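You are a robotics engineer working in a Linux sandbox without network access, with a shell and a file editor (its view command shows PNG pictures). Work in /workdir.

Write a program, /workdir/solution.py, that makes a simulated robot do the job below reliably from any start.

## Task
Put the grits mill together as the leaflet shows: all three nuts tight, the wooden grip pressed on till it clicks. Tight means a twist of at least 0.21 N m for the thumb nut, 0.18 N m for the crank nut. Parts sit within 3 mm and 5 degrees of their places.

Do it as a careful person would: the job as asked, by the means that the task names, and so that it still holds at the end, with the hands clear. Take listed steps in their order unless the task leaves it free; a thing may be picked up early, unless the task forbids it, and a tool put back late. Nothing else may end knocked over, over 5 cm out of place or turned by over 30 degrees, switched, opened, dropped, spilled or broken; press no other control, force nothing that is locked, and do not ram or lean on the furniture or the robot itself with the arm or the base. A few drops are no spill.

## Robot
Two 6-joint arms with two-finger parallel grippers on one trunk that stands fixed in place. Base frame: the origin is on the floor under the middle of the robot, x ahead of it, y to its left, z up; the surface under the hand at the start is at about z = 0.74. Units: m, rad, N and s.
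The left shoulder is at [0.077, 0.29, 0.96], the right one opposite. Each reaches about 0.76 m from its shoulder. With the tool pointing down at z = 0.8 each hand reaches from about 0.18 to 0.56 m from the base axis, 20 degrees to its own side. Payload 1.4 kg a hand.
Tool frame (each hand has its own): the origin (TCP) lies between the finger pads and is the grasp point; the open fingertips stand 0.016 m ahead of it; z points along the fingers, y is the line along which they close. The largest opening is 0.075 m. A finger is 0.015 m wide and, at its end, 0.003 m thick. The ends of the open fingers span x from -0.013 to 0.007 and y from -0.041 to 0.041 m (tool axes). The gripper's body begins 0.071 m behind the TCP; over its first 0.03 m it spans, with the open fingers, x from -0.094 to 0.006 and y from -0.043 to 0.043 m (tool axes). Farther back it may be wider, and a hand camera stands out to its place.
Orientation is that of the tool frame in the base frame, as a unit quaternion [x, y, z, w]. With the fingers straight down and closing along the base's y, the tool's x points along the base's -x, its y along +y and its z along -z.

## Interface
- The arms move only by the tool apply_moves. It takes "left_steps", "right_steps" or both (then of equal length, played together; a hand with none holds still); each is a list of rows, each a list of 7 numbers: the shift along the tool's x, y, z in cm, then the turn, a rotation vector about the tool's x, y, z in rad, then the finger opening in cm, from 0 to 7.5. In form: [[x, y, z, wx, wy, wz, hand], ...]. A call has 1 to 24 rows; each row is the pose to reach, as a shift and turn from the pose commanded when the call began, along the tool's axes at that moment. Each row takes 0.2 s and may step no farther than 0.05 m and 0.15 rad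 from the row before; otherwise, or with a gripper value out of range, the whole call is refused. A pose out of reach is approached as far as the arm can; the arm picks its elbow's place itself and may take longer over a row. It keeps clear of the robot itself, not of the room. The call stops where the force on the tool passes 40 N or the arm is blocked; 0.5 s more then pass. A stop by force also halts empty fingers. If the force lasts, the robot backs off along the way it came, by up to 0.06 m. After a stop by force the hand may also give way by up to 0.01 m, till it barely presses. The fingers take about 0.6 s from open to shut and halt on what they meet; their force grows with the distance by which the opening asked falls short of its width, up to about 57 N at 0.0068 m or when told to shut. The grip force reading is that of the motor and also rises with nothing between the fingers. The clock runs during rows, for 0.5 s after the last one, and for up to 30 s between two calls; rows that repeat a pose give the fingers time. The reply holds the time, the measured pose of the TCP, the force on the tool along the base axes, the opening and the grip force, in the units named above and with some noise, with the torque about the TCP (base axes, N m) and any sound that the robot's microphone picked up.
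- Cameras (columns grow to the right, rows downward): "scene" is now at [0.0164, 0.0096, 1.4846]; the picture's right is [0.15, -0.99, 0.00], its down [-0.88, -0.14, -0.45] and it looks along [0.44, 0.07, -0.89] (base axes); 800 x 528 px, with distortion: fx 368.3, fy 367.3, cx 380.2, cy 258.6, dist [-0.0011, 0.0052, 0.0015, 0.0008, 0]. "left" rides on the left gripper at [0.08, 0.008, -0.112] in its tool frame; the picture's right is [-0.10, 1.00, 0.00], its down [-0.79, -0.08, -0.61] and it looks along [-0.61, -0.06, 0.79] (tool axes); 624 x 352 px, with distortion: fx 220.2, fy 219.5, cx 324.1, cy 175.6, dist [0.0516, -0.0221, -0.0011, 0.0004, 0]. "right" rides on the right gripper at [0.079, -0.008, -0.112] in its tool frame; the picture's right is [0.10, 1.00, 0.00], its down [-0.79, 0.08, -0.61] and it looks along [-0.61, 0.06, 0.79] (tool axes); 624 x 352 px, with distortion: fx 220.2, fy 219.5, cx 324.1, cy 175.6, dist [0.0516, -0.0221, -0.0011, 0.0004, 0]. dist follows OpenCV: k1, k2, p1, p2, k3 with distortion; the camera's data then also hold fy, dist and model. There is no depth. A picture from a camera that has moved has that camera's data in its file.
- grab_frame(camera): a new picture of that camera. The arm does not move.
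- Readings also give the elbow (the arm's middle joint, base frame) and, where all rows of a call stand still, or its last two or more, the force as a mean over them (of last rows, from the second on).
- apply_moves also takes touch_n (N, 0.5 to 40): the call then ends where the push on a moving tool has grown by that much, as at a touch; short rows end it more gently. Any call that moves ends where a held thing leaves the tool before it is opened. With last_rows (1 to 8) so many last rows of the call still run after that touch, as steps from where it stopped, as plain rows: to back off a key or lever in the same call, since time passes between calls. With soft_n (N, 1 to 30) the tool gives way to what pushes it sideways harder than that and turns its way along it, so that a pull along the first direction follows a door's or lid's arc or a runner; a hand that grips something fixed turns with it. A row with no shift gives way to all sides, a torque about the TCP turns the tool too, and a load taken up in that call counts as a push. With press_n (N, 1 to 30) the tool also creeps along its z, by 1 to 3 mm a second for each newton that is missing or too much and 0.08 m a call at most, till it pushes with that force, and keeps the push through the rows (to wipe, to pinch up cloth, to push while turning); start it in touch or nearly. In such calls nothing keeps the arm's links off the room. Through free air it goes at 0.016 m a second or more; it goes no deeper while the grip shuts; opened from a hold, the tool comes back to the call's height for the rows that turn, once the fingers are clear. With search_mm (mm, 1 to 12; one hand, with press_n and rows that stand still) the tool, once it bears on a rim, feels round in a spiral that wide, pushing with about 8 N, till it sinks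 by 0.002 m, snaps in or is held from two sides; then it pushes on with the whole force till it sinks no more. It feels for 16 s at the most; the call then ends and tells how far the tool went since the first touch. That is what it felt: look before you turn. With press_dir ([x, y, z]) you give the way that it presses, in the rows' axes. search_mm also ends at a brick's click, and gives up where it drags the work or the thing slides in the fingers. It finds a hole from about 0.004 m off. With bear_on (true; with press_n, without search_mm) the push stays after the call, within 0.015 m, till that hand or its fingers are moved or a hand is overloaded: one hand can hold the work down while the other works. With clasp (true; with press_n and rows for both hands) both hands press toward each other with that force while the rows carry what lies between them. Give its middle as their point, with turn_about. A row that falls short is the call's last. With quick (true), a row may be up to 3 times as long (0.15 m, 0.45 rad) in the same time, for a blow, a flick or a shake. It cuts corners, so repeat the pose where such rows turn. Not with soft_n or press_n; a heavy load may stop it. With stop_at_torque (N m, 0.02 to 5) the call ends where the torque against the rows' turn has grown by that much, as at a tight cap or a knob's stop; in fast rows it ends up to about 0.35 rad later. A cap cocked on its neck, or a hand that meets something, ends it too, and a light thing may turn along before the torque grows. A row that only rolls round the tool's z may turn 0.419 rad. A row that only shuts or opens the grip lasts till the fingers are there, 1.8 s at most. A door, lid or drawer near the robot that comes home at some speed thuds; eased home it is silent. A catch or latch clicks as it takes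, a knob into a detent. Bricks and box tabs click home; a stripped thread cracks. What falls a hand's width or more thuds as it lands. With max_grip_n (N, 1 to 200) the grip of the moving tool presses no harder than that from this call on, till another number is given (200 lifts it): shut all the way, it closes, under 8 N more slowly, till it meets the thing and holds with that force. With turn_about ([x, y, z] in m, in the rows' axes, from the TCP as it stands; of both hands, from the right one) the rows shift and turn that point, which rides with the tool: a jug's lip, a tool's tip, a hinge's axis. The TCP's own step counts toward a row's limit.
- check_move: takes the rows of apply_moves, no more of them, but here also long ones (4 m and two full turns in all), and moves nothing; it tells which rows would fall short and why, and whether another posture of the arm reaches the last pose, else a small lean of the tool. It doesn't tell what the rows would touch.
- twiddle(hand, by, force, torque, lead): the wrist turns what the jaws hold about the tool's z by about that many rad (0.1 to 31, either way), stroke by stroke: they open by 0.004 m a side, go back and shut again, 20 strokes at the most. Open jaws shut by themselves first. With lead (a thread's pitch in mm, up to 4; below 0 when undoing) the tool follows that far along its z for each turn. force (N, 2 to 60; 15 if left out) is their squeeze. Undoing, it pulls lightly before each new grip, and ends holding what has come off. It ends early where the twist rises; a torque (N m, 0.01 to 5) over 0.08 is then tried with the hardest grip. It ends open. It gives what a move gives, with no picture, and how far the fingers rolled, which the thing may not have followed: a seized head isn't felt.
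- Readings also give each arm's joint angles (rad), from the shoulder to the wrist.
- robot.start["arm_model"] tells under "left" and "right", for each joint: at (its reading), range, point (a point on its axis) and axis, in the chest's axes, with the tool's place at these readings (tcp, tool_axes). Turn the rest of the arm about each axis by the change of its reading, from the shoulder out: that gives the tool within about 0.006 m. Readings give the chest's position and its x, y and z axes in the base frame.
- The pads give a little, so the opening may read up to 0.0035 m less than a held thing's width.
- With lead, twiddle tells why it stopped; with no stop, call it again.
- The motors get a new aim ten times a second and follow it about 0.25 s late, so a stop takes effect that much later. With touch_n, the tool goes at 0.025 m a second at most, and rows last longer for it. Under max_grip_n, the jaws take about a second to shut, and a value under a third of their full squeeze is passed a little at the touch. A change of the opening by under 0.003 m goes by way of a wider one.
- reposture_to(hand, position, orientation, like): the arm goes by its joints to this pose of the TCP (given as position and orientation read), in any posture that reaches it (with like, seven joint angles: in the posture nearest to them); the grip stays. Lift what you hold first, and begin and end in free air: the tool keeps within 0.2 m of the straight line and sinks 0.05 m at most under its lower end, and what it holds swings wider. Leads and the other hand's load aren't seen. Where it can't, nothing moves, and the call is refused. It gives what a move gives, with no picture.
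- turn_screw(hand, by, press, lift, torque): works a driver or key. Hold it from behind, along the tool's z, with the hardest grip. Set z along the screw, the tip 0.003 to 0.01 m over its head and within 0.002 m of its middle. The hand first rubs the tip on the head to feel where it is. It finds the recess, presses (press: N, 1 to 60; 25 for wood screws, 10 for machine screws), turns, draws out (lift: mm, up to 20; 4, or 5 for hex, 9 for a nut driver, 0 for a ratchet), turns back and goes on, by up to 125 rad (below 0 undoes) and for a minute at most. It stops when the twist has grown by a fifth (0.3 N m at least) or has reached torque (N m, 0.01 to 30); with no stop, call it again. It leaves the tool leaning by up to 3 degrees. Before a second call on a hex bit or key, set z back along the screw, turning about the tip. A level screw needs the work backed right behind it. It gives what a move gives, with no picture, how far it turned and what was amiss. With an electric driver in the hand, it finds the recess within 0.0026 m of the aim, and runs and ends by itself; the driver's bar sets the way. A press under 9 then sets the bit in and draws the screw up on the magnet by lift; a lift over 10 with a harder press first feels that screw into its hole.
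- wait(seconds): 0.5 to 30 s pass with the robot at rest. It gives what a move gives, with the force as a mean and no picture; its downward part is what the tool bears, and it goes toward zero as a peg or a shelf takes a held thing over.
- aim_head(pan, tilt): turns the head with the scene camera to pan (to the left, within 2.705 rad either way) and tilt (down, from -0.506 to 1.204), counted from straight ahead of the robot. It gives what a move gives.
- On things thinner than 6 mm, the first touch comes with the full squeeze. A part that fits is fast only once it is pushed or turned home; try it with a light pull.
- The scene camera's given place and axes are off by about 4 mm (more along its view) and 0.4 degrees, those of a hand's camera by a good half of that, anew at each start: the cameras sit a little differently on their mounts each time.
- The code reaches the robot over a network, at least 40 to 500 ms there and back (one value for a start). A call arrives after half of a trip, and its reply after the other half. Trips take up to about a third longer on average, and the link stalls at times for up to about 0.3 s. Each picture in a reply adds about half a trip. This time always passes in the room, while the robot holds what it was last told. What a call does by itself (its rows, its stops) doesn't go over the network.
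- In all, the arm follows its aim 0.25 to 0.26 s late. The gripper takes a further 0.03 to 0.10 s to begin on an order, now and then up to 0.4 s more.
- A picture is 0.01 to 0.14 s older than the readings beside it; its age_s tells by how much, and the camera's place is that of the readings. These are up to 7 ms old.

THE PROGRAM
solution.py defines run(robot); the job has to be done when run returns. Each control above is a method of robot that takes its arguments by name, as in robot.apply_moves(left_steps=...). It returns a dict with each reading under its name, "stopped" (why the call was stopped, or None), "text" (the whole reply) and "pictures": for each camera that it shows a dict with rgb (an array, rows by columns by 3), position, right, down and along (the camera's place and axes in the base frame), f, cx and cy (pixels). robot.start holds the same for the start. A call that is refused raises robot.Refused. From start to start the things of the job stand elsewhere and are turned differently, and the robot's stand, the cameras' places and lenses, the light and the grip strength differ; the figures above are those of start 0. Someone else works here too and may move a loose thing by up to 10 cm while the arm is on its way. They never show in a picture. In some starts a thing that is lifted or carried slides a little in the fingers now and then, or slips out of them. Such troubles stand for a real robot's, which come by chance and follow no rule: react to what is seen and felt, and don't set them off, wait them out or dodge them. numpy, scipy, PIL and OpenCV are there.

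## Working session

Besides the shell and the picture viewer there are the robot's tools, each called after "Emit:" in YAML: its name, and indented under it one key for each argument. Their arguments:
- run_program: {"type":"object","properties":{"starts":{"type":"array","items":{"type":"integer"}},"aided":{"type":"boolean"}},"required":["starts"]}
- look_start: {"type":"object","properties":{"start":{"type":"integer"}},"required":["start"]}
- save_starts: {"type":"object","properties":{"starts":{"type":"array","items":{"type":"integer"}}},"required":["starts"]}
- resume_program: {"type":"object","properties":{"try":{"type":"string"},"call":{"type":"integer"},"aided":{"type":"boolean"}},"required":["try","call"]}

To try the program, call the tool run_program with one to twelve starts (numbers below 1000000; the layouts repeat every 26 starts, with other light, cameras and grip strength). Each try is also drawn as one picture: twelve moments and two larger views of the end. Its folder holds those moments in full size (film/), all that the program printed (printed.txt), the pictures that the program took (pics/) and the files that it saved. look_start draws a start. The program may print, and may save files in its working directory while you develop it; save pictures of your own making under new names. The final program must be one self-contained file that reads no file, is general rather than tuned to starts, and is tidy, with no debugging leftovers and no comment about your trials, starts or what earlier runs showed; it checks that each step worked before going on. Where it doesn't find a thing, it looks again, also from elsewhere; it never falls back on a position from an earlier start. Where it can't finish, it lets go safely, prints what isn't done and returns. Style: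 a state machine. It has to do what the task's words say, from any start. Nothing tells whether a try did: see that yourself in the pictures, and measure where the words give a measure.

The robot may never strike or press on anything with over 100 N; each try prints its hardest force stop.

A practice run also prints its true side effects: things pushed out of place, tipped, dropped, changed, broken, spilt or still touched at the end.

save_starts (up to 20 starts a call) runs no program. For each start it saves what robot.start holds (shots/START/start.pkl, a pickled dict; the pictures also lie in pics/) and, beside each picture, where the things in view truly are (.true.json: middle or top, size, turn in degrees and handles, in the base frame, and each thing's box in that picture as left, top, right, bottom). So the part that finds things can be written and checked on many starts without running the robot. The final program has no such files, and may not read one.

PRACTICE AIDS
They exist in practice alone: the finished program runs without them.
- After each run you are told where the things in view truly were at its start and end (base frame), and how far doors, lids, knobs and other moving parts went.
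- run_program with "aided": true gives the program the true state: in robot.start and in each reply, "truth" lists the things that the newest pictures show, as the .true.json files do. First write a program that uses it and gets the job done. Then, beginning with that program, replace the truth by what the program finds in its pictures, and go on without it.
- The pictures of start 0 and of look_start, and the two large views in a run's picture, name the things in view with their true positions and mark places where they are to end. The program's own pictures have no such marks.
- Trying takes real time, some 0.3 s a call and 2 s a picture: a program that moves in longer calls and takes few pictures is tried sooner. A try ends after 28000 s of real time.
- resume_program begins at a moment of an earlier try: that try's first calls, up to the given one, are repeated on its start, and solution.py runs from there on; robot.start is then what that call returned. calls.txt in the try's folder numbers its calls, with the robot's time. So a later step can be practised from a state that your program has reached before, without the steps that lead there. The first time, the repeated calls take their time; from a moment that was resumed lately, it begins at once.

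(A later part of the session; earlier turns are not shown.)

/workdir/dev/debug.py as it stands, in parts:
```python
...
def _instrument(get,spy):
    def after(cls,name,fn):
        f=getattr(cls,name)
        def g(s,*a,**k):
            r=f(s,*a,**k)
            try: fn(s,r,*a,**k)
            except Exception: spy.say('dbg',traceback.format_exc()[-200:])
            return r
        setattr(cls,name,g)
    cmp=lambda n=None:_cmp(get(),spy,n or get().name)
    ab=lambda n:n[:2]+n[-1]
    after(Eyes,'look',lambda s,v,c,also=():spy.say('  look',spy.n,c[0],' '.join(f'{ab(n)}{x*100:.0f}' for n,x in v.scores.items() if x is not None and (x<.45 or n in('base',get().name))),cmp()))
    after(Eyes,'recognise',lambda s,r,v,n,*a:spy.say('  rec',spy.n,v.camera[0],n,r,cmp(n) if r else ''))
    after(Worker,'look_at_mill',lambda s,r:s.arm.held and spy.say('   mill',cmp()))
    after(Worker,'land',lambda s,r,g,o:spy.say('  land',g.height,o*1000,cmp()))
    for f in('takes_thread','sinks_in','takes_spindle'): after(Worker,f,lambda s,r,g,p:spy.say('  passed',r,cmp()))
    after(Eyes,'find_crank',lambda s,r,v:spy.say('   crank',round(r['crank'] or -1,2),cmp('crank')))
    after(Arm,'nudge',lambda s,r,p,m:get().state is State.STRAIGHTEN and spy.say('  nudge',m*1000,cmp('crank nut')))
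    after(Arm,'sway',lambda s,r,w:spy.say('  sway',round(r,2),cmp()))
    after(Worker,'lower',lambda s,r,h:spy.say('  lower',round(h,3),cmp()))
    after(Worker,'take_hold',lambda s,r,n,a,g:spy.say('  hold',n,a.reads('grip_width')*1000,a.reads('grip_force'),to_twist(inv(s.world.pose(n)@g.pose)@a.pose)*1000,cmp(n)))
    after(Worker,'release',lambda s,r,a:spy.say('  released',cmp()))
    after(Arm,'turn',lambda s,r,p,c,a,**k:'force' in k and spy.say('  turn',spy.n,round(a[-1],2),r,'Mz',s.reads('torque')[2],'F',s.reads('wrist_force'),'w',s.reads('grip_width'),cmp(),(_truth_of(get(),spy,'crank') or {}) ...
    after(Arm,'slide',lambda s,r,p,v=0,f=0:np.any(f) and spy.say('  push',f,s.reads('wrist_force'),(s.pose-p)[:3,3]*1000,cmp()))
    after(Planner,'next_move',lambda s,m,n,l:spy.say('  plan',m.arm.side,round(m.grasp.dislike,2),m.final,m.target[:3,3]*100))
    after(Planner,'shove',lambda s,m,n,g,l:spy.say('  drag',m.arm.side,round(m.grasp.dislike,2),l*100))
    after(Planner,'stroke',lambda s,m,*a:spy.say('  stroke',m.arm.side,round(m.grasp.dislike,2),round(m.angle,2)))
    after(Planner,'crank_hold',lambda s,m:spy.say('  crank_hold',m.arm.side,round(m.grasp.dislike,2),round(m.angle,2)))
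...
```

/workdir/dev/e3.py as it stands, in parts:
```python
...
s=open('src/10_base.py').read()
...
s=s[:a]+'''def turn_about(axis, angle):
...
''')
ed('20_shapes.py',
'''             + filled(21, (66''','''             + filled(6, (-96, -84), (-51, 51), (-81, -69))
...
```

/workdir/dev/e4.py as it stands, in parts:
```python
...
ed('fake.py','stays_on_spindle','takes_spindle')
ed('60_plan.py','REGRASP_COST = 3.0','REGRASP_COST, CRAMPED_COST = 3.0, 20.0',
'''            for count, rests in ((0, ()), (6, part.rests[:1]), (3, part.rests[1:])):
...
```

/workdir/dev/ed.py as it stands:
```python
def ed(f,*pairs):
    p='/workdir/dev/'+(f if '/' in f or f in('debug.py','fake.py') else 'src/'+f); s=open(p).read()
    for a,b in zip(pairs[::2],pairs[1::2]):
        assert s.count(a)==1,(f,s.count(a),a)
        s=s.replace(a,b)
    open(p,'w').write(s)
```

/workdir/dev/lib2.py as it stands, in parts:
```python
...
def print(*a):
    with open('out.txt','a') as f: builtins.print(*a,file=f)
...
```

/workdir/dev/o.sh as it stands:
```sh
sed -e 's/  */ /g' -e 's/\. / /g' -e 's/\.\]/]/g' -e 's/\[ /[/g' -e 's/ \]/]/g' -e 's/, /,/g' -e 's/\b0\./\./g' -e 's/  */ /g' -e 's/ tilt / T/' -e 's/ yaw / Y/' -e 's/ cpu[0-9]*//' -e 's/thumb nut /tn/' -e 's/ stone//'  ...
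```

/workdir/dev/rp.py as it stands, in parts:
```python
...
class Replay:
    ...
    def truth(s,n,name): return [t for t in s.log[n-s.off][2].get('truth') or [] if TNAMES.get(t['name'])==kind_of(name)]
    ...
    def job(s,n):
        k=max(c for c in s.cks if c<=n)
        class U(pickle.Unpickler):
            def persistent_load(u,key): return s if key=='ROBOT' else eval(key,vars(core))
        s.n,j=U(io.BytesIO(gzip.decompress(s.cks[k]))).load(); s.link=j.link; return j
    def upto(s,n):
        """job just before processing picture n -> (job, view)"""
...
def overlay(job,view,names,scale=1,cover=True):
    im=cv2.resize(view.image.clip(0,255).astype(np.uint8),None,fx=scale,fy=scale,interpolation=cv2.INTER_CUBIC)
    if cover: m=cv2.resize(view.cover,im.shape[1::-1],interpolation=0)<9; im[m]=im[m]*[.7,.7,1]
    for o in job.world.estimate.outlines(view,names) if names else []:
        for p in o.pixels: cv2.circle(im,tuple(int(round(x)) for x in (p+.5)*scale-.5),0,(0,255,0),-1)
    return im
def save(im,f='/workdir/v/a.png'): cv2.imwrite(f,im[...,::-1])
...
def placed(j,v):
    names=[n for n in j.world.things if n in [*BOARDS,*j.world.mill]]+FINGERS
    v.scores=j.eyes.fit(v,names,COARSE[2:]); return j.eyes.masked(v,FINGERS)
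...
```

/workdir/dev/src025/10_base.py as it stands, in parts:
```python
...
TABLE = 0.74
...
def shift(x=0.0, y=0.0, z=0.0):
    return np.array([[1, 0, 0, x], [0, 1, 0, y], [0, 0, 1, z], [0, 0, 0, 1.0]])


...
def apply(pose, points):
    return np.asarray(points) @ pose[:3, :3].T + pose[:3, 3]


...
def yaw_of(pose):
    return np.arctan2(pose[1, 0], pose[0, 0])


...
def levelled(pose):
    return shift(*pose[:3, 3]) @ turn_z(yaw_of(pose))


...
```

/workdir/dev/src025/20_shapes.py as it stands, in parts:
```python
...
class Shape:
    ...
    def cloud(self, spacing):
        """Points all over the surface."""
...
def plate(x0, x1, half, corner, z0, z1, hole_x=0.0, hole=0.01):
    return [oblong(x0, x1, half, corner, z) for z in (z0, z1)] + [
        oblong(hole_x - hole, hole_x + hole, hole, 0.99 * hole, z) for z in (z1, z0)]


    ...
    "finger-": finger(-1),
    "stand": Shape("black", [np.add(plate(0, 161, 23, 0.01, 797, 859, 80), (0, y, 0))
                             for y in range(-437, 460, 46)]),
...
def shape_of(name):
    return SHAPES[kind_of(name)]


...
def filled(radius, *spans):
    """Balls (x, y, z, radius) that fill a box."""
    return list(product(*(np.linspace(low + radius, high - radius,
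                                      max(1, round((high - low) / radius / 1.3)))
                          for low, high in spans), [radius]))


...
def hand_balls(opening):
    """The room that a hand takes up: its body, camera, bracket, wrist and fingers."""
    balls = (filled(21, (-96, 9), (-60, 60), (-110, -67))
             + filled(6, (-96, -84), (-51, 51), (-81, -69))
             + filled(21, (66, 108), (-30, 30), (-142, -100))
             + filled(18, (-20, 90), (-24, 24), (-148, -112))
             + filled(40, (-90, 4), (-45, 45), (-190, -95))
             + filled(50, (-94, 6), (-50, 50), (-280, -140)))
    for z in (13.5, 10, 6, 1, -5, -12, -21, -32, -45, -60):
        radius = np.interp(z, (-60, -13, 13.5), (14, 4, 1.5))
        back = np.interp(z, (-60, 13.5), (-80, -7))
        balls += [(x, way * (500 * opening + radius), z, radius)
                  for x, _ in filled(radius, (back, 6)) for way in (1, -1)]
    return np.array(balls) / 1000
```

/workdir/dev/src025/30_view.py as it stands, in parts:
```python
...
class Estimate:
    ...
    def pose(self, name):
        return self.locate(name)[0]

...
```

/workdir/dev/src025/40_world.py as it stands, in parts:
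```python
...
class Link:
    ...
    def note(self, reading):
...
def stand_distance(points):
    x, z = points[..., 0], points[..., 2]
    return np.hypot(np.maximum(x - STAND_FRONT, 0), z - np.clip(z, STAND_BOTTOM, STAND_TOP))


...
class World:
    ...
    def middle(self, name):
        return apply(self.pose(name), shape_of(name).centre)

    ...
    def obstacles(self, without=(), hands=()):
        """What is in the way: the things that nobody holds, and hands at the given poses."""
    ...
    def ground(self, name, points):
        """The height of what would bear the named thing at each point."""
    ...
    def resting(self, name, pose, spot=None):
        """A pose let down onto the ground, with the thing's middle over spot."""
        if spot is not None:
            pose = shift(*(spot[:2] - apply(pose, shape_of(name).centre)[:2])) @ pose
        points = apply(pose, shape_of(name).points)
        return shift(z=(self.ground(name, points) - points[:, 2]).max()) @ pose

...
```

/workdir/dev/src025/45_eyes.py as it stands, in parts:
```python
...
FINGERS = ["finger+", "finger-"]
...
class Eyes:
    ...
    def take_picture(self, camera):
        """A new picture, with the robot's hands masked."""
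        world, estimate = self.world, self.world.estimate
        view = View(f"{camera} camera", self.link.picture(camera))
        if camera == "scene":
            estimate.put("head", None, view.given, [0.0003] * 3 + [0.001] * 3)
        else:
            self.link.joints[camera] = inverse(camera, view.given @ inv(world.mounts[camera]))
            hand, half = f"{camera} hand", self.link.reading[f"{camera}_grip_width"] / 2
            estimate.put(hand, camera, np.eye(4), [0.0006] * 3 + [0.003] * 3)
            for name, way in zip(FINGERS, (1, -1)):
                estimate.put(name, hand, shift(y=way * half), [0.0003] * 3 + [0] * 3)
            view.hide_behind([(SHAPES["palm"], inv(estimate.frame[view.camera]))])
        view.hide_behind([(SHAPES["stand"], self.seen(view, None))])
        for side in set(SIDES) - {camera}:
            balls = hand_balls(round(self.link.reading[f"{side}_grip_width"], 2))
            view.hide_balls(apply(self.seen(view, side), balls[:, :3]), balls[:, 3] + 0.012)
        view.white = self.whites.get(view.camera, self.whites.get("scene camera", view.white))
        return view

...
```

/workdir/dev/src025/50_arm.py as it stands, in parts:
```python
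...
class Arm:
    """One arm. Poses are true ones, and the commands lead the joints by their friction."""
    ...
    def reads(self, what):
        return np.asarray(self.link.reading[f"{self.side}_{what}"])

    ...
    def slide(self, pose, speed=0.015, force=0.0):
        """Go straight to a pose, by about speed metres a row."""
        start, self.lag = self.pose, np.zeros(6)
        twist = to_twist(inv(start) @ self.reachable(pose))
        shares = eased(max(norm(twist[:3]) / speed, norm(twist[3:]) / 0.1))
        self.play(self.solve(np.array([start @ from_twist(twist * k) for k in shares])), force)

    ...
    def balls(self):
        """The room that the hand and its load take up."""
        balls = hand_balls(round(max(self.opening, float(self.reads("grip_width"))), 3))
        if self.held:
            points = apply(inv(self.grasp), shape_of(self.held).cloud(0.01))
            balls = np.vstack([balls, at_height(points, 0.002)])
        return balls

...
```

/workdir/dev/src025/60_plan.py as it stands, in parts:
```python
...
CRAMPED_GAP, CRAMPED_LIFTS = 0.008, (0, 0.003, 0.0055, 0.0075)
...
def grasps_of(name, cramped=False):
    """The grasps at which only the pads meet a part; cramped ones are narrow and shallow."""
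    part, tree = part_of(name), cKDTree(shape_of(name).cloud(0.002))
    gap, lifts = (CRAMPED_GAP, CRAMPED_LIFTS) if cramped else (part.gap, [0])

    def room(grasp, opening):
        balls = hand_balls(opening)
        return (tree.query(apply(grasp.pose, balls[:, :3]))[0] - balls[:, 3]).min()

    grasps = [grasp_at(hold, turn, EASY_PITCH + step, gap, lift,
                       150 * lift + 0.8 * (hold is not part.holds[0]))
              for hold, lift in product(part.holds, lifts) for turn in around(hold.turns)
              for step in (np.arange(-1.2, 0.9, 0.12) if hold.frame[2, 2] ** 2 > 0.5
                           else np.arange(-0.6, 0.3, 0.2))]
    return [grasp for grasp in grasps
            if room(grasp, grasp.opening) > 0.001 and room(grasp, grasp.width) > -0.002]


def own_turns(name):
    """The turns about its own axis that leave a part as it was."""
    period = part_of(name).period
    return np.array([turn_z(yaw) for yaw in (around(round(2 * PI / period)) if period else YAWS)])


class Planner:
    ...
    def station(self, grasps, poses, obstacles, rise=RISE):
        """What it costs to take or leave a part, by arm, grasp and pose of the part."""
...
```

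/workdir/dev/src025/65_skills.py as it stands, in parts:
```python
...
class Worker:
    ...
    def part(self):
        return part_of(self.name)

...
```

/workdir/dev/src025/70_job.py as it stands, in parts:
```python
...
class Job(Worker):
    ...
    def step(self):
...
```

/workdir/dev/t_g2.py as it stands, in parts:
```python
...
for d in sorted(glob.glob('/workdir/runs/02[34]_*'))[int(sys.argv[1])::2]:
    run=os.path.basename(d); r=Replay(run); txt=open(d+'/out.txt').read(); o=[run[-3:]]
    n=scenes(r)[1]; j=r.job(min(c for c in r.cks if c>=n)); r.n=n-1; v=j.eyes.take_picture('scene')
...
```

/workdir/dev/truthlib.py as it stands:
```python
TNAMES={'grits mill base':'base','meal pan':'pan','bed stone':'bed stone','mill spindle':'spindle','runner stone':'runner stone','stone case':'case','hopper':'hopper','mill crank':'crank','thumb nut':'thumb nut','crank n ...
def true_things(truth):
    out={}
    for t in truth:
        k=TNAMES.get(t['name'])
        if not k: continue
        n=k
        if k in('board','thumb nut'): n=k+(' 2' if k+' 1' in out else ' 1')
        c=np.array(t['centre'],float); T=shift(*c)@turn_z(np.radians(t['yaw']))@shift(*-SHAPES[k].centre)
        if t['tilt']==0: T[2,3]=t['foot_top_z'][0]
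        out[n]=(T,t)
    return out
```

View /workdir/v/a.png

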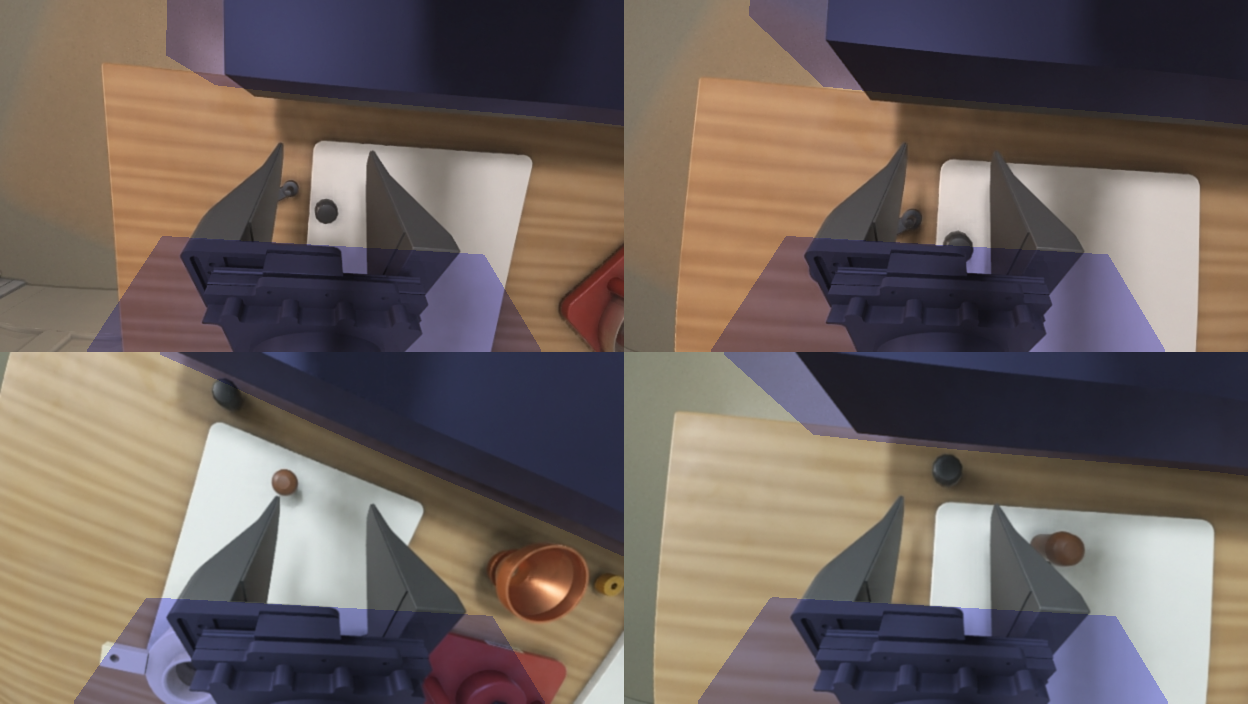

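```bash
cd /workdir/dev; cat > t_r.py <<'E'
from rp import *
np.set_printoptions(precision=1)
def rep(s,P,tag):
    w=s.world; balls=s.balls(); c=apply(P,balls[:,:3])
    out=[]
    for n in w.things:
        d=cKDTree(apply(w.pose(n),shape_of(n).cloud(0.002))).query(c)[0]-balls[:,3]; k=d.argmin(); out.append((round(float(d[k])*1000,1),n,(balls[k]*1000).round()))
    d=stand_distance(c)-balls[:,3]; k=d.argmin(); out.append((round(float(d[k])*1000,1),'stand',(balls[k]*1000).round()))
    d=c[:,2]-TABLE-balls[:,3]; k=d.argmin(); out.append((round(float(d[k])*1000,1),'table',(balls[k]*1000).round()))
    print('   ',tag,' '.join(f'{a} {b} {c}' for a,b,c in sorted(out,key=lambda o:o[0])[:4]))
def g(s,pose):
    print('    nut',J.world.middle(J.name)*1000,'in tool',apply(inv(pose),J.world.middle(J.name))*1000,'axes',pose[:3,:3].T.round(2).tolist(),'open',s.opening); rep(s,pose,'goal')
    s.slide(pose,0.008); m=(pose-s.pose)[:3,3]
    if norm(m)>0.003:
        s.slide(shift(*m/2)@pose); m=(pose-s.pose)[:3,3]
    rep(s,s.pose,'got '); print('    off in tool',(inv(pose)@s.pose)[:3,3]*1000,'F',s.reads('wrist_force'))
    return norm(m)<0.005
Arm.reach=g
for run,n in [('025_start219',n) for n in (597,608,619,632,657)]:
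    r=Replay(run); J=j=r.job(n); print(run,n,j.state,j.name,[t['centre'] for k in range(n-2,n+3) for t in r.truth(k,j.name)][:1])
    j.step(); print('    width',j.arm.reads('grip_width'))
E
OMP_NUM_THREADS=1 python t_r.py 2>&1 | sed 's/  */ /g' | cut -c1-250
```

```text
025_start219 597 State.PICK crank nut [[0.168, -0.373, 0.748]]
 nut [ 167.6 -375.2 749.3] in tool [-7.5 0. 16.2] axes [[-0.78, 0.04, 0.62], [-0.0, 1.0, -0.06], [-0.63, -0.05, -0.78]] open 0.033
 goal 2.9 board 1 [-22. 20. -5. 3.] 4.2 crank nut [ -4. -18. 14. 2.] 10.2 table [-6. 18. 14. 2.] 11.1 stand [ 2. -20. -12. 4.]
 got 5.2 crank nut [ -6. -18. 14. 2.] 6.3 stand [ 2. -20. -12. 4.] 8.1 board 1 [-28. 20. -12. 4.] 16.2 table [-6. 18. 14. 2.]
 off in tool [ 5.1 0.5 -3.3] F [-1.7 0.2 5.3]
crank nut: the fingers met something
 width 0.033
025_start219 608 State.PICK crank nut [[0.168, -0.373, 0.748]]
 nut [ 167.7 -375.2 749.4] in tool [-6.4 0. 14.6] axes [[-0.77, 0.02, 0.64], [0.0, 1.0, -0.03], [-0.64, -0.03, -0.77]] open 0.033
 goal 1.3 board 1 [-28. 20. -12. 4.] 4.3 crank nut [-4. 18. 14. 2.] 8.7 table [-6. 18. 14. 2.] 13.2 stand [ 0. -22. -21. 6.]
 got 4.3 crank nut [ -6. -18. 14. 2.] 7.3 stand [ 2. -20. -12. 4.] 8.0 board 1 [-28. 20. -12. 4.] 16.4 table [-6. 18. 14. 2.]
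 off in tool [ 6.1 1.1 -4.5] F [-0.7 0.1 6.4]
crank nut: the fingers met something
 width 0.033
025_start219 619 State.PICK crank nut [[0.168, -0.373, 0.748]]
 nut [ 167.7 -375.2 749.3] in tool [-7.5 -0. 16.2] axes [[-0.78, 0.02, 0.63], [0.0, 1.0, -0.03], [-0.63, -0.03, -0.78]] open 0.033
 goal 3.2 board 1 [-22. 20. -5. 3.] 4.2 crank nut [-4. 18. 14. 2.] 10.5 table [-6. 18. 14. 2.] 11.7 stand [ 2. -20. -12. 4.]
 got 4.3 crank nut [ -6. -18. 14. 2.] 7.1 board 1 [-28. 20. -12. 4.] 8.5 stand [ 2. -20. -12. 4.] 14.8 table [-6. 18. 14. 2.]
 off in tool [ 3.5 0.2 -2.2] F [-1.3 0.4 2.3]
crank nut: the fingers do not have it
 width 0.0
025_start219 632 State.PICK crank nut [[0.169, -0.373, 0.748]]
 nut [ 168.6 -375.2 749.3] in tool [-7.5 0. 16.2] axes [[-0.78, 0.03, 0.63], [0.0, 1.0, -0.04], [-0.63, -0.03, -0.78]] open 0.033
 goal 2.8 board 1 [-22. 20. -5. 3.] 4.2 crank nut [ -4. -18. 14. 2.] 10.5 table [-6. 18. 14. 2.] 12.2 stand [ 2. -20. -12. 4.]
 got 4.7 crank nut [-6. 18. 14. 2.] 6.4 board 1 [-22. 20. -5. 3.] 10.3 stand [ 2. -20. -12. 4.] 14.6 table [-6. 18. 14. 2.]
 off in tool [ 2.2 -0.3 -3. ] F [-1.6 1.5 5.6]
crank nut: the fingers do not have it
 width 0.0001
025_start219 657 State.PICK crank nut [[0.169, -0.369, 0.748]]
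 nut [ 168.9 -370.8 749.3] in tool [-5.5 -0. 15.1] axes [[-0.85, 0.03, 0.53], [0.01, 1.0, -0.03], [-0.53, -0.02, -0.84]] open 0.033
 goal 3.7 board 1 [-22. 20. -5. 3.] 4.2 crank nut [-4. 18. 10. 2.] 8.6 table [-6. 18. 14. 2.] 10.6 stand [ 0. -22. -21. 6.]
 got 3.8 crank nut [ -6. -18. 14. 2.] 5.7 board 1 [-22. 20. -5. 3.] 8.8 stand [ 0. -22. -21. 6.] 10.5 table [-6. 18. 14. 2.]
 off in tool [ 2.2 0.5 -0.9] F [-0.2 0.5 1.2]
 width 0.0239
```

```bash
cd /workdir/dev; ./o.sh 025_start219 130 | awk '/^#597/{f=1} f&&/look/{print} /SET_DOWN crank nut/{exit}'; cat > t_r2.py <<'E'
from rp import *
ims=[]
r=Replay('025_start219')
for n in map(int,sys.argv[1:]):
    j,v=r.upto(n); v=placed(j,v); ims.append(overlay(j,v,['board 1','crank nut','grip']+FINGERS,1,False)); print(v.scores, j.world.middle('board 1'),j.world.middle('grip'))
save(np.vstack([np.hstack(ims[:2]),np.hstack(ims[2:])]))
E
OMP_NUM_THREADS=1 python t_r2.py 599 610 621 659 2>&1 | cut -c1-350
```

```text
 look 599 r crt86 e[-0 -2 1] T7/0 Y-0/-90
 look 608 r bae66 pan35 e[-0 -2 1] T7/0 Y-0/-90
 look 610 r crt84 e[-0 -2 1] T7/0 Y-0/-90
 look 619 r e[-0 -2 1] T7/0 Y-0/-90
 look 621 r crt85 e[-0 -2 1] T6/0 Y-0/-90
 look 632 r e[-1 -2 1] T6/0 Y-0/-89
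 look 634 r crt85 e[-0 -2 1] T6/0 Y-0/-89
 look 645 r bae64 pan30 e[-0 -6 1] T6/0 Y-0/-89
 look 651 r bae63 e[0 -2 1] T7/0 Y-1/-89
 look 657 r e[-0 -2 1] T7/0 Y-1/-89
 look 659 r crt83 e[-0 -2 1] T6/0 Y-1/-89
{'board 1': np.float64(0.9624929001146382), 'finger+': np.float64(0.7292586637824318), 'finger-': np.float64(0.7558439379828517)} [ 0.345 -0.257  0.745] [ 0.227 -0.289  0.77 ]
{'board 1': np.float64(0.9627540245936137), 'finger+': np.float64(0.6999974163378794), 'finger-': np.float64(0.7407547643454562)} [ 0.345 -0.257  0.745] [ 0.227 -0.289  0.77 ]
{'board 1': np.float64(0.9633244405335472), 'finger+': np.float64(0.7404391639601621), 'finger-': np.float64(0.7376834879822727)} [ 0.345 -0.257  0.745] [ 0.227 -0.289  0.77 ]
{'board 1': np.float64(0.9308170273949233), 'finger+': np.float64(0.7509083005935094), 'finger-': np.float64(0.7353943464092015)} [ 0.345 -0.257  0.745] [ 0.227 -0.289  0.77 ]
```

View /workdir/v/a.png

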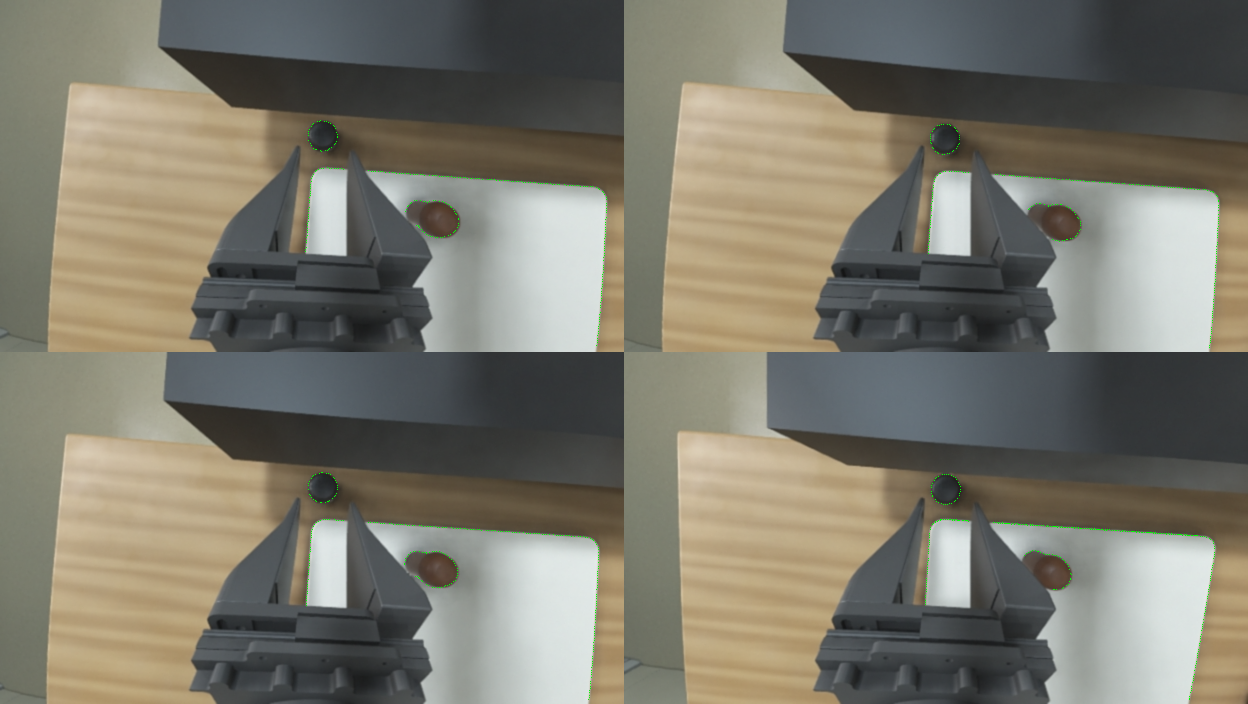

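```bash
cd /workdir/dev; cat > t_r2.py <<'E'
from rp import *
r=Replay('025_start219')
for a in (599,610,621,634,659):
  for n in range(a+1,a+5):
    c,k,e=r.log[n]
    if c!='apply_moves': continue
    print(n,np.array(e['right_position'])*1000,'F',e['right_wrist_force'],'T',e['right_torque'],np.delete(e['right_joint angles'],2),e['right_grip_width'],e['right_grip_force'])
  print()
E
OMP_NUM_THREADS=1 python t_r2.py 2>&1 | sed 's/  */ /g' | cut -c1-350
```

```text
600 [ 177.3 -373.3 779.4] F [-0.2, -0.1, 1.2] T [-0.02, 0.04, -0.01] [-0.237 0.681 2.211 0.885 1.787 -0.183] 0.033 0.0
601 [ 163. -373.5 767.4] F [2.4, 1.1, 4.3] T [0.14, -0.38, -0.08] [-0.251 0.709 2.264 0.812 1.798 -0.194] 0.033 0.1
602 [ 163.7 -373.4 769. ] F [-1.7, 0.2, 5.3] T [0.15, -0.4, 0.01] [-0.251 0.721 2.243 0.836 1.796 -0.195] 0.033 0.2
603 [ 198.7 -372.1 800.8] F [0.0, -0.6, -1.4] T [-0.03, -0.04, -0.01] [-0.216 0.66 2.107 1.019 1.773 -0.166] 0.033 0.0

611 [ 176.4 -373.2 777.7] F [0.6, 0.5, 0.7] T [0.0, 0.03, -0.01] [-0.248 0.698 2.199 0.894 1.777 -0.201] 0.033 0.0
612 [ 163.6 -373.6 767.4] F [1.8, -0.8, 6.9] T [0.23, -0.65, -0.14] [-0.264 0.724 2.243 0.831 1.782 -0.216] 0.0331 0.0
613 [ 164.4 -373.9 768.7] F [-0.7, 0.1, 6.4] T [0.22, -0.61, 0.01] [-0.262 0.737 2.227 0.853 1.782 -0.216] 0.033 0.0
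614 [ 197.8 -374.6 800.9] F [0.2, 0.2, -0.6] T [0.0, -0.05, 0.0] [-0.237 0.677 2.091 1.038 1.763 -0.197] 0.033 0.1

622 [ 177.1 -374.4 778.6] F [-0.4, 0.4, 1.2] T [0.02, 0.02, -0.03] [-0.25 0.688 2.203 0.888 1.78 -0.201] 0.033 0.0
623 [ 163.2 -373.3 766.6] F [1.4, 1.2, 2.4] T [0.15, -0.31, -0.1] [-0.26 0.714 2.255 0.817 1.784 -0.215] 0.033 0.1
624 [ 165. -374.6 767.2] F [-1.3, 0.4, 2.3] T [0.07, -0.12, 0.05] [-0.262 0.724 2.241 0.831 1.784 -0.227] 0.033 0.1
625 [ 163.9 -374.8 769. ] F [-1.5, 0.7, 2.2] T [0.05, 0.04, 0.01] [-0.262 0.724 2.238 0.841 1.785 -0.227] 0.0 45.1

635 [ 177.4 -373.6 779.1] F [-0.8, -0.1, 0.4] T [0.02, 0.02, -0.01] [-0.244 0.689 2.201 0.894 1.778 -0.197] 0.0333 0.1
636 [ 165. -372.8 767. ] F [0.6, 0.6, 3.4] T [0.1, -0.27, -0.07] [-0.257 0.719 2.246 0.824 1.782 -0.208] 0.0333 0.0
637 [ 167.1 -375.1 766.8] F [-1.6, 1.5, 5.6] T [0.16, -0.48, -0.02] [-0.262 0.726 2.232 0.834 1.784 -0.223] 0.0333 0.5
638 [ 166. -375.8 769.1] F [-0.4, 1.1, 3.8] T [0.04, 0.01, 0.0] [-0.264 0.73 2.227 0.848 1.789 -0.225] 0.0001 40.7

660 [ 175.9 -369.4 779.1] F [0.0, 0.5, 2.4] T [0.04, -0.01, -0.06] [-0.248 0.569 2.304 0.794 1.751 -0.216] 0.0328 0.0
661 [ 165.4 -370.4 763.9] F [-0.2, 0.5, 1.2] T [0.01, 0.01, -0.04] [-0.264 0.607 2.349 0.707 1.756 -0.23 ] 0.0328 0.0
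662 [ 165.1 -370.6 763.7] F [0.0, 0.9, 1.5] T [0.01, 0.01, -0.07] [-0.265 0.607 2.351 0.705 1.756 -0.232] 0.0239 60.1
663 [ 196.8 -371.6 812.5] F [0.5, -0.3, -1.7] T [-0.03, 0.0, 0.04] [-0.241 0.49 2.208 0.958 1.738 -0.213] 0.0239 60.2
```

```bash
cd /workdir/dev; cat > t_r2.py <<'E'
from rp import *
import glob,os,re
np.set_printoptions(precision=1)
for d in sorted(glob.glob('/workdir/runs/02[0345]_*')+glob.glob('/workdir/runs/019_*')):
    run=os.path.basename(d); r=Replay(run); ks=sorted(r.cks)
    for a,name in re.findall(r'^#(\d+) .* (?:PICK|SET_DOWN) (.*)',open(d+'/out.txt').read(),re.M):
        a=int(a)
        if a==ks[-1]: continue
        b=ks[ks.index(a)+1]
        try: j=r.job(b)
        except Exception as e: break
        w=j.world; s=j.arm.side; best=None
        for n in range(a+1,b+1):
            c,k,e=r.log[n-r.off]
            if c!='apply_moves': continue
            j.link.note(e); P=j.arm.pose; h=e[s+'_grip_width']/2+.013
            H=[(lambda p:(p[:,2]-w.ground(name,p)).min())(apply(P,np.array([(x,h,z),(x,-h,z)]))) for x,z in ((-.03,-.003),(-.055,-.02),(-.08,-.036),(-.094,-.071))]
            if best is None or H[2]<best[0][2]: best=(np.array(H),n,e[s+'_wrist_force'],e[s+'_torque'],P[2,0])
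        if best and best[0][2]<.006: print(run,name,best[0]*1000,*best[1:4],round(best[4],2))
E
OMP_NUM_THREADS=1 python t_r2.py 2>&1 | sed 's/  */ /g' | cut -c1-350
```

```text
019_start54 thumb nut 2 [ 5.8 -2.1 0.6 19.3] 347 [-0.8, -0.3, 2.1] [-0.03, -0.01, 0.0] 0.62
020_start137 crank nut [ 4. 4.3 3.7 25.1] 880 [0.4, 1.9, 1.7] [0.01, 0.0, -0.07] 0.55
020_start137 crank nut [ 3.7 3.9 3.2 24.5] 913 [1.0, 1.4, 1.6] [0.02, -0.01, -0.04] 0.56
020_start137 crank nut [ 2. 1. -0.8 19.2] 927 [-3.9, -0.8, 2.2] [0.16, 0.02, -0.07] 0.59
020_start141 thumb nut 2 [ 7.9 12.2 5.8 31.1] 391 [0.2, 0.4, 1.3] [0.01, -0.01, 0.02] 0.44
020_start141 crank nut [ 4.6 4.9 4.3 35.6] 688 [0.2, 0.1, 0.4] [0.02, -0.01, -0.01] 0.56
020_start141 crank nut [ 5. 5.4 4.9 26.3] 860 [-0.6, -1.6, 1.6] [-0.09, -0.02, 0.0] 0.55
020_start146 crank nut [ 4. 4.7 4.6 26.5] 643 [-0.4, 0.0, 1.4] [0.03, -0.04, -0.02] 0.54
023_start156 crank nut [ 7.6 1.5 4.6 29.6] 532 [0.1, -0.2, 2.8] [-0.03, -0.06, 0.06] 0.45
023_start170 grip [ 5.7 4.6 2.7 32.5] 808 [0.7, 0.9, 0.9] [0.01, 0.02, -0.04] 0.59
024_start182 crank nut [-2.7 1.2 4.4 29.4] 218 [2.0, -0.4, 2.0] [-0.05, -0.06, 0.03] 0.45
024_start198 crank nut [ 5.1 -4.3 -4.5 17.1] 243 [1.0, 0.3, 1.2] [0.0, 0.02, -0.04] 0.55
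024_start198 crank nut [ 5.2 4.7 3.3 23.8] 270 [-1.3, 1.8, 2.9] [0.02, 0.04, 0.03] 0.58
025_start210 thumb nut 2 [ 4.1 -5.6 -6.3 15. ] 392 [1.0, 1.7, 2.3] [-0.02, -0.24, 0.01] 0.56
025_start219 crank nut [12.3 -0.6 -4.3 13.6] 601 [2.4, 1.1, 4.3] [0.14, -0.38, -0.08] 0.64
025_start219 crank nut [12.6 -0.5 -4.5 13.1] 612 [1.8, -0.8, 6.9] [0.23, -0.65, -0.14] 0.65
025_start219 crank nut [ 2.9 -0.3 -4.2 13.5] 624 [-1.3, 0.4, 2.3] [0.07, -0.12, 0.05] 0.65
025_start219 crank nut [ 2.3 -0.6 -4.3 13.7] 636 [0.6, 0.6, 3.4] [0.1, -0.27, -0.07] 0.64
025_start219 crank nut [ 2.4 3.3 3.3 25.3] 662 [0.0, 0.9, 1.5] [0.01, 0.01, -0.07] 0.54
```

```bash
cd /workdir/dev; python - <<'E'
from ed import ed
ed('20_shapes.py','''                  for x, _ in filled(radius, (back, 6)) for way in (1, -1)]
''','''                  for x, _ in filled(radius, (back, 6)) for way in (1, -1)]
    balls += [(-86, way * (500 * opening + y), -55, 6) for y in (6, 18) for way in (1, -1)]
''','plate(0, 161, 23, 0.01, 797, 859, 80)','plate(0, 167, 23, 0.01, 797, 859, 80)')
ed('60_plan.py','''    gap, lifts = (CRAMPED_GAP, CRAMPED_LIFTS) if cramped else (part.gap, [0])
''','''    gap, lifts, fine = (CRAMPED_GAP, CRAMPED_LIFTS, 0.06) if cramped else (part.gap, [0], 0.12)
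''','np.arange(-1.2, 0.9, 0.12)','np.arange(-1.2, 0.9, fine)')
E
./build.sh; cat > t_r2.py <<'E'
from rp import *
import time
np.set_printoptions(precision=1)
for run,n in (('025_start219',597),('025_start219',645),('025_start219',657),('020_start141',None),('025_start210',None)):
    r=Replay(run)
    import re
    if n is None: n=int(re.findall(r'^#(\d+) .* PICK '+('crank nut' if '141' in run else 'thumb nut 2'),open(f'/workdir/runs/{run}/out.txt').read(),re.M)[0])
    j=r.job(n); w=j.world; name=j.name; ob=w.obstacles(without=[name])
    for a in j.arms: a.mishaps=[]
    for lev in (0,1):
      P=w.resting(name,levelled(w.pose(name)),w.middle(name)) if lev else w.pose(name)
      for cr in (False,True):
        t=time.time(); G=grasps_of(name,cr); S=j.planner.station(G,P@own_turns(name),ob); c=S.costs
        o=[]
        for i in np.argsort(c.ravel())[:min(4,np.isfinite(c).sum())]:
            a,g,k=np.unravel_index(i,c.shape); T=S.poses[k]@G[g].pose
            o.append(f'{c[a,g,k]:.1f}:p{np.arcsin(T[2,0]):.2f},y{np.degrees(yaw_of(T)):.0f},tip{apply(T,(-.003,0,.015))[2]*1000:.1f}')
        print(run,n,lev,cr,np.isfinite(c).sum(),f'{time.time()-t:.0f}s',*o)
E
OMP_NUM_THREADS=1 python t_r2.py 2>&1 | sed 's/  */ /g' | cut -c1-350
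```

```text
025_start219 597 0 False 0 0s
025_start219 597 0 True 0 2s
025_start219 597 1 False 0 0s
025_start219 597 1 True 0 1s
025_start219 645 0 False 0 0s
025_start219 645 0 True 1 2s 4.6:p0.62,y177,tip753.0
025_start219 645 1 False 0 0s
025_start219 645 1 True 1 2s 4.8:p0.64,y179,tip751.7
025_start219 657 0 False 0 0s
025_start219 657 0 True 2 3s 4.2:p0.57,y178,tip750.8 4.5:p0.63,y178,tip753.0
025_start219 657 1 False 0 0s
025_start219 657 1 True 2 2s 4.4:p0.58,y179,tip749.5 4.8:p0.64,y179,tip751.7
020_start141 609 0 False 0 0s
020_start141 609 0 True 0 1s
020_start141 609 1 False 0 0s
020_start141 609 1 True 0 2s
025_start210 387 0 False 13 0s 3.3:p0.46,y150,tip744.2 3.3:p0.46,y165,tip744.2 3.3:p0.46,y180,tip744.2 3.3:p0.46,y-165,tip744.2
025_start210 387 0 True 175 2s 1.8:p0.58,y135,tip750.0 1.9:p0.58,y150,tip750.0 1.9:p0.58,y165,tip750.0 2.0:p0.58,y180,tip750.0
025_start210 387 1 False 13 0s 3.2:p0.46,y150,tip744.2 3.2:p0.46,y165,tip744.2 3.2:p0.46,y-180,tip744.2 3.3:p0.46,y-165,tip744.2
025_start210 387 1 True 175 2s 1.8:p0.58,y135,tip750.0 1.9:p0.58,y150,tip750.0 1.9:p0.58,y165,tip750.0 2.0:p0.58,y-180,tip750.0
```

```bash
cd /workdir; ls; ls dev; wc -l dev/src/*.py; cat dev/t_r2.py
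```

```text
dev
p
pics
runs
shots
solution.py
start0
v
ba.py
bm.py
build.sh
c1.py
c2.py
cfg.py
ck.py
cmds.py
core.py
data.py
dbg.sh
debug.py
dims.json
dump.py
e1.py
e2.py
e3.py
e4.py
ed.py
fake.py
fr.py
fr2.py
geo.py
ims.py
j4.py
key.py
kin.py
lay.py
lg.py
lib0.py
lib1.py
lib2.py
mont.py
nutlog.py
o.sh
patch1.txt
plot.py
pr1.py
pr2.py
pr3.py
pr4.py
pr5.py
pr6.py
pr7.py
rp.py
show.py
src
src020
src024
src025
src_v1
stat.py
t1.py
t10.py
t11.py
t12.py
t13.py
t14.py
t15.py
t16.py
t2.py
t3.py
t4.py
t5.py
t6.py
t7.py
t8.py
t9.py
t_b.py
t_c.py
t_d.py
t_f1.py
t_f2.py
t_g.py
t_g2.py
t_h.py
t_k.py
t_k2.py
t_l.py
t_m.py
t_n.py
t_n2.py
t_p.py
t_r.py
t_r2.py
t_s.py
t_t.py
t_u.py
t_y.py
tr.py
truthlib.py
vis.py
   170 dev/src/10_base.py
   265 dev/src/20_shapes.py
   308 dev/src/30_view.py
   187 dev/src/40_world.py
   298 dev/src/45_eyes.py
   296 dev/src/50_arm.py
   261 dev/src/60_plan.py
   292 dev/src/65_skills.py
   374 dev/src/70_job.py
  2451 total
from rp import *
import time
np.set_printoptions(precision=1)
for run,n in (('025_start219',597),('025_start219',645),('025_start219',657),('020_start141',None),('025_start210',None)):
    r=Replay(run)
    import re
    if n is None: n=int(re.findall(r'^#(\d+) .* PICK '+('crank nut' if '141' in run else 'thumb nut 2'),open(f'/workdir/runs/{run}/out.txt').read(),re.M)[0])
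    j=r.job(n); w=j.world; name=j.name; ob=w.obstacles(without=[name])
    for a in j.arms: a.mishaps=[]
    for lev in (0,1):
      P=w.resting(name,levelled(w.pose(name)),w.middle(name)) if lev else w.pose(name)
      for cr in (False,True):
        t=time.time(); G=grasps_of(name,cr); S=j.planner.station(G,P@own_turns(name),ob); c=S.costs
        o=[]
        for i in np.argsort(c.ravel())[:min(4,np.isfinite(c).sum())]:
            a,g,k=np.unravel_index(i,c.shape); T=S.poses[k]@G[g].pose
            o.append(f'{c[a,g,k]:.1f}:p{np.arcsin(T[2,0]):.2f},y{np.degrees(yaw_of(T)):.0f},tip{apply(T,(-.003,0,.015))[2]*1000:.1f}')
        print(run,n,lev,cr,np.isfinite(c).sum(),f'{time.time()-t:.0f}s',*o)
```

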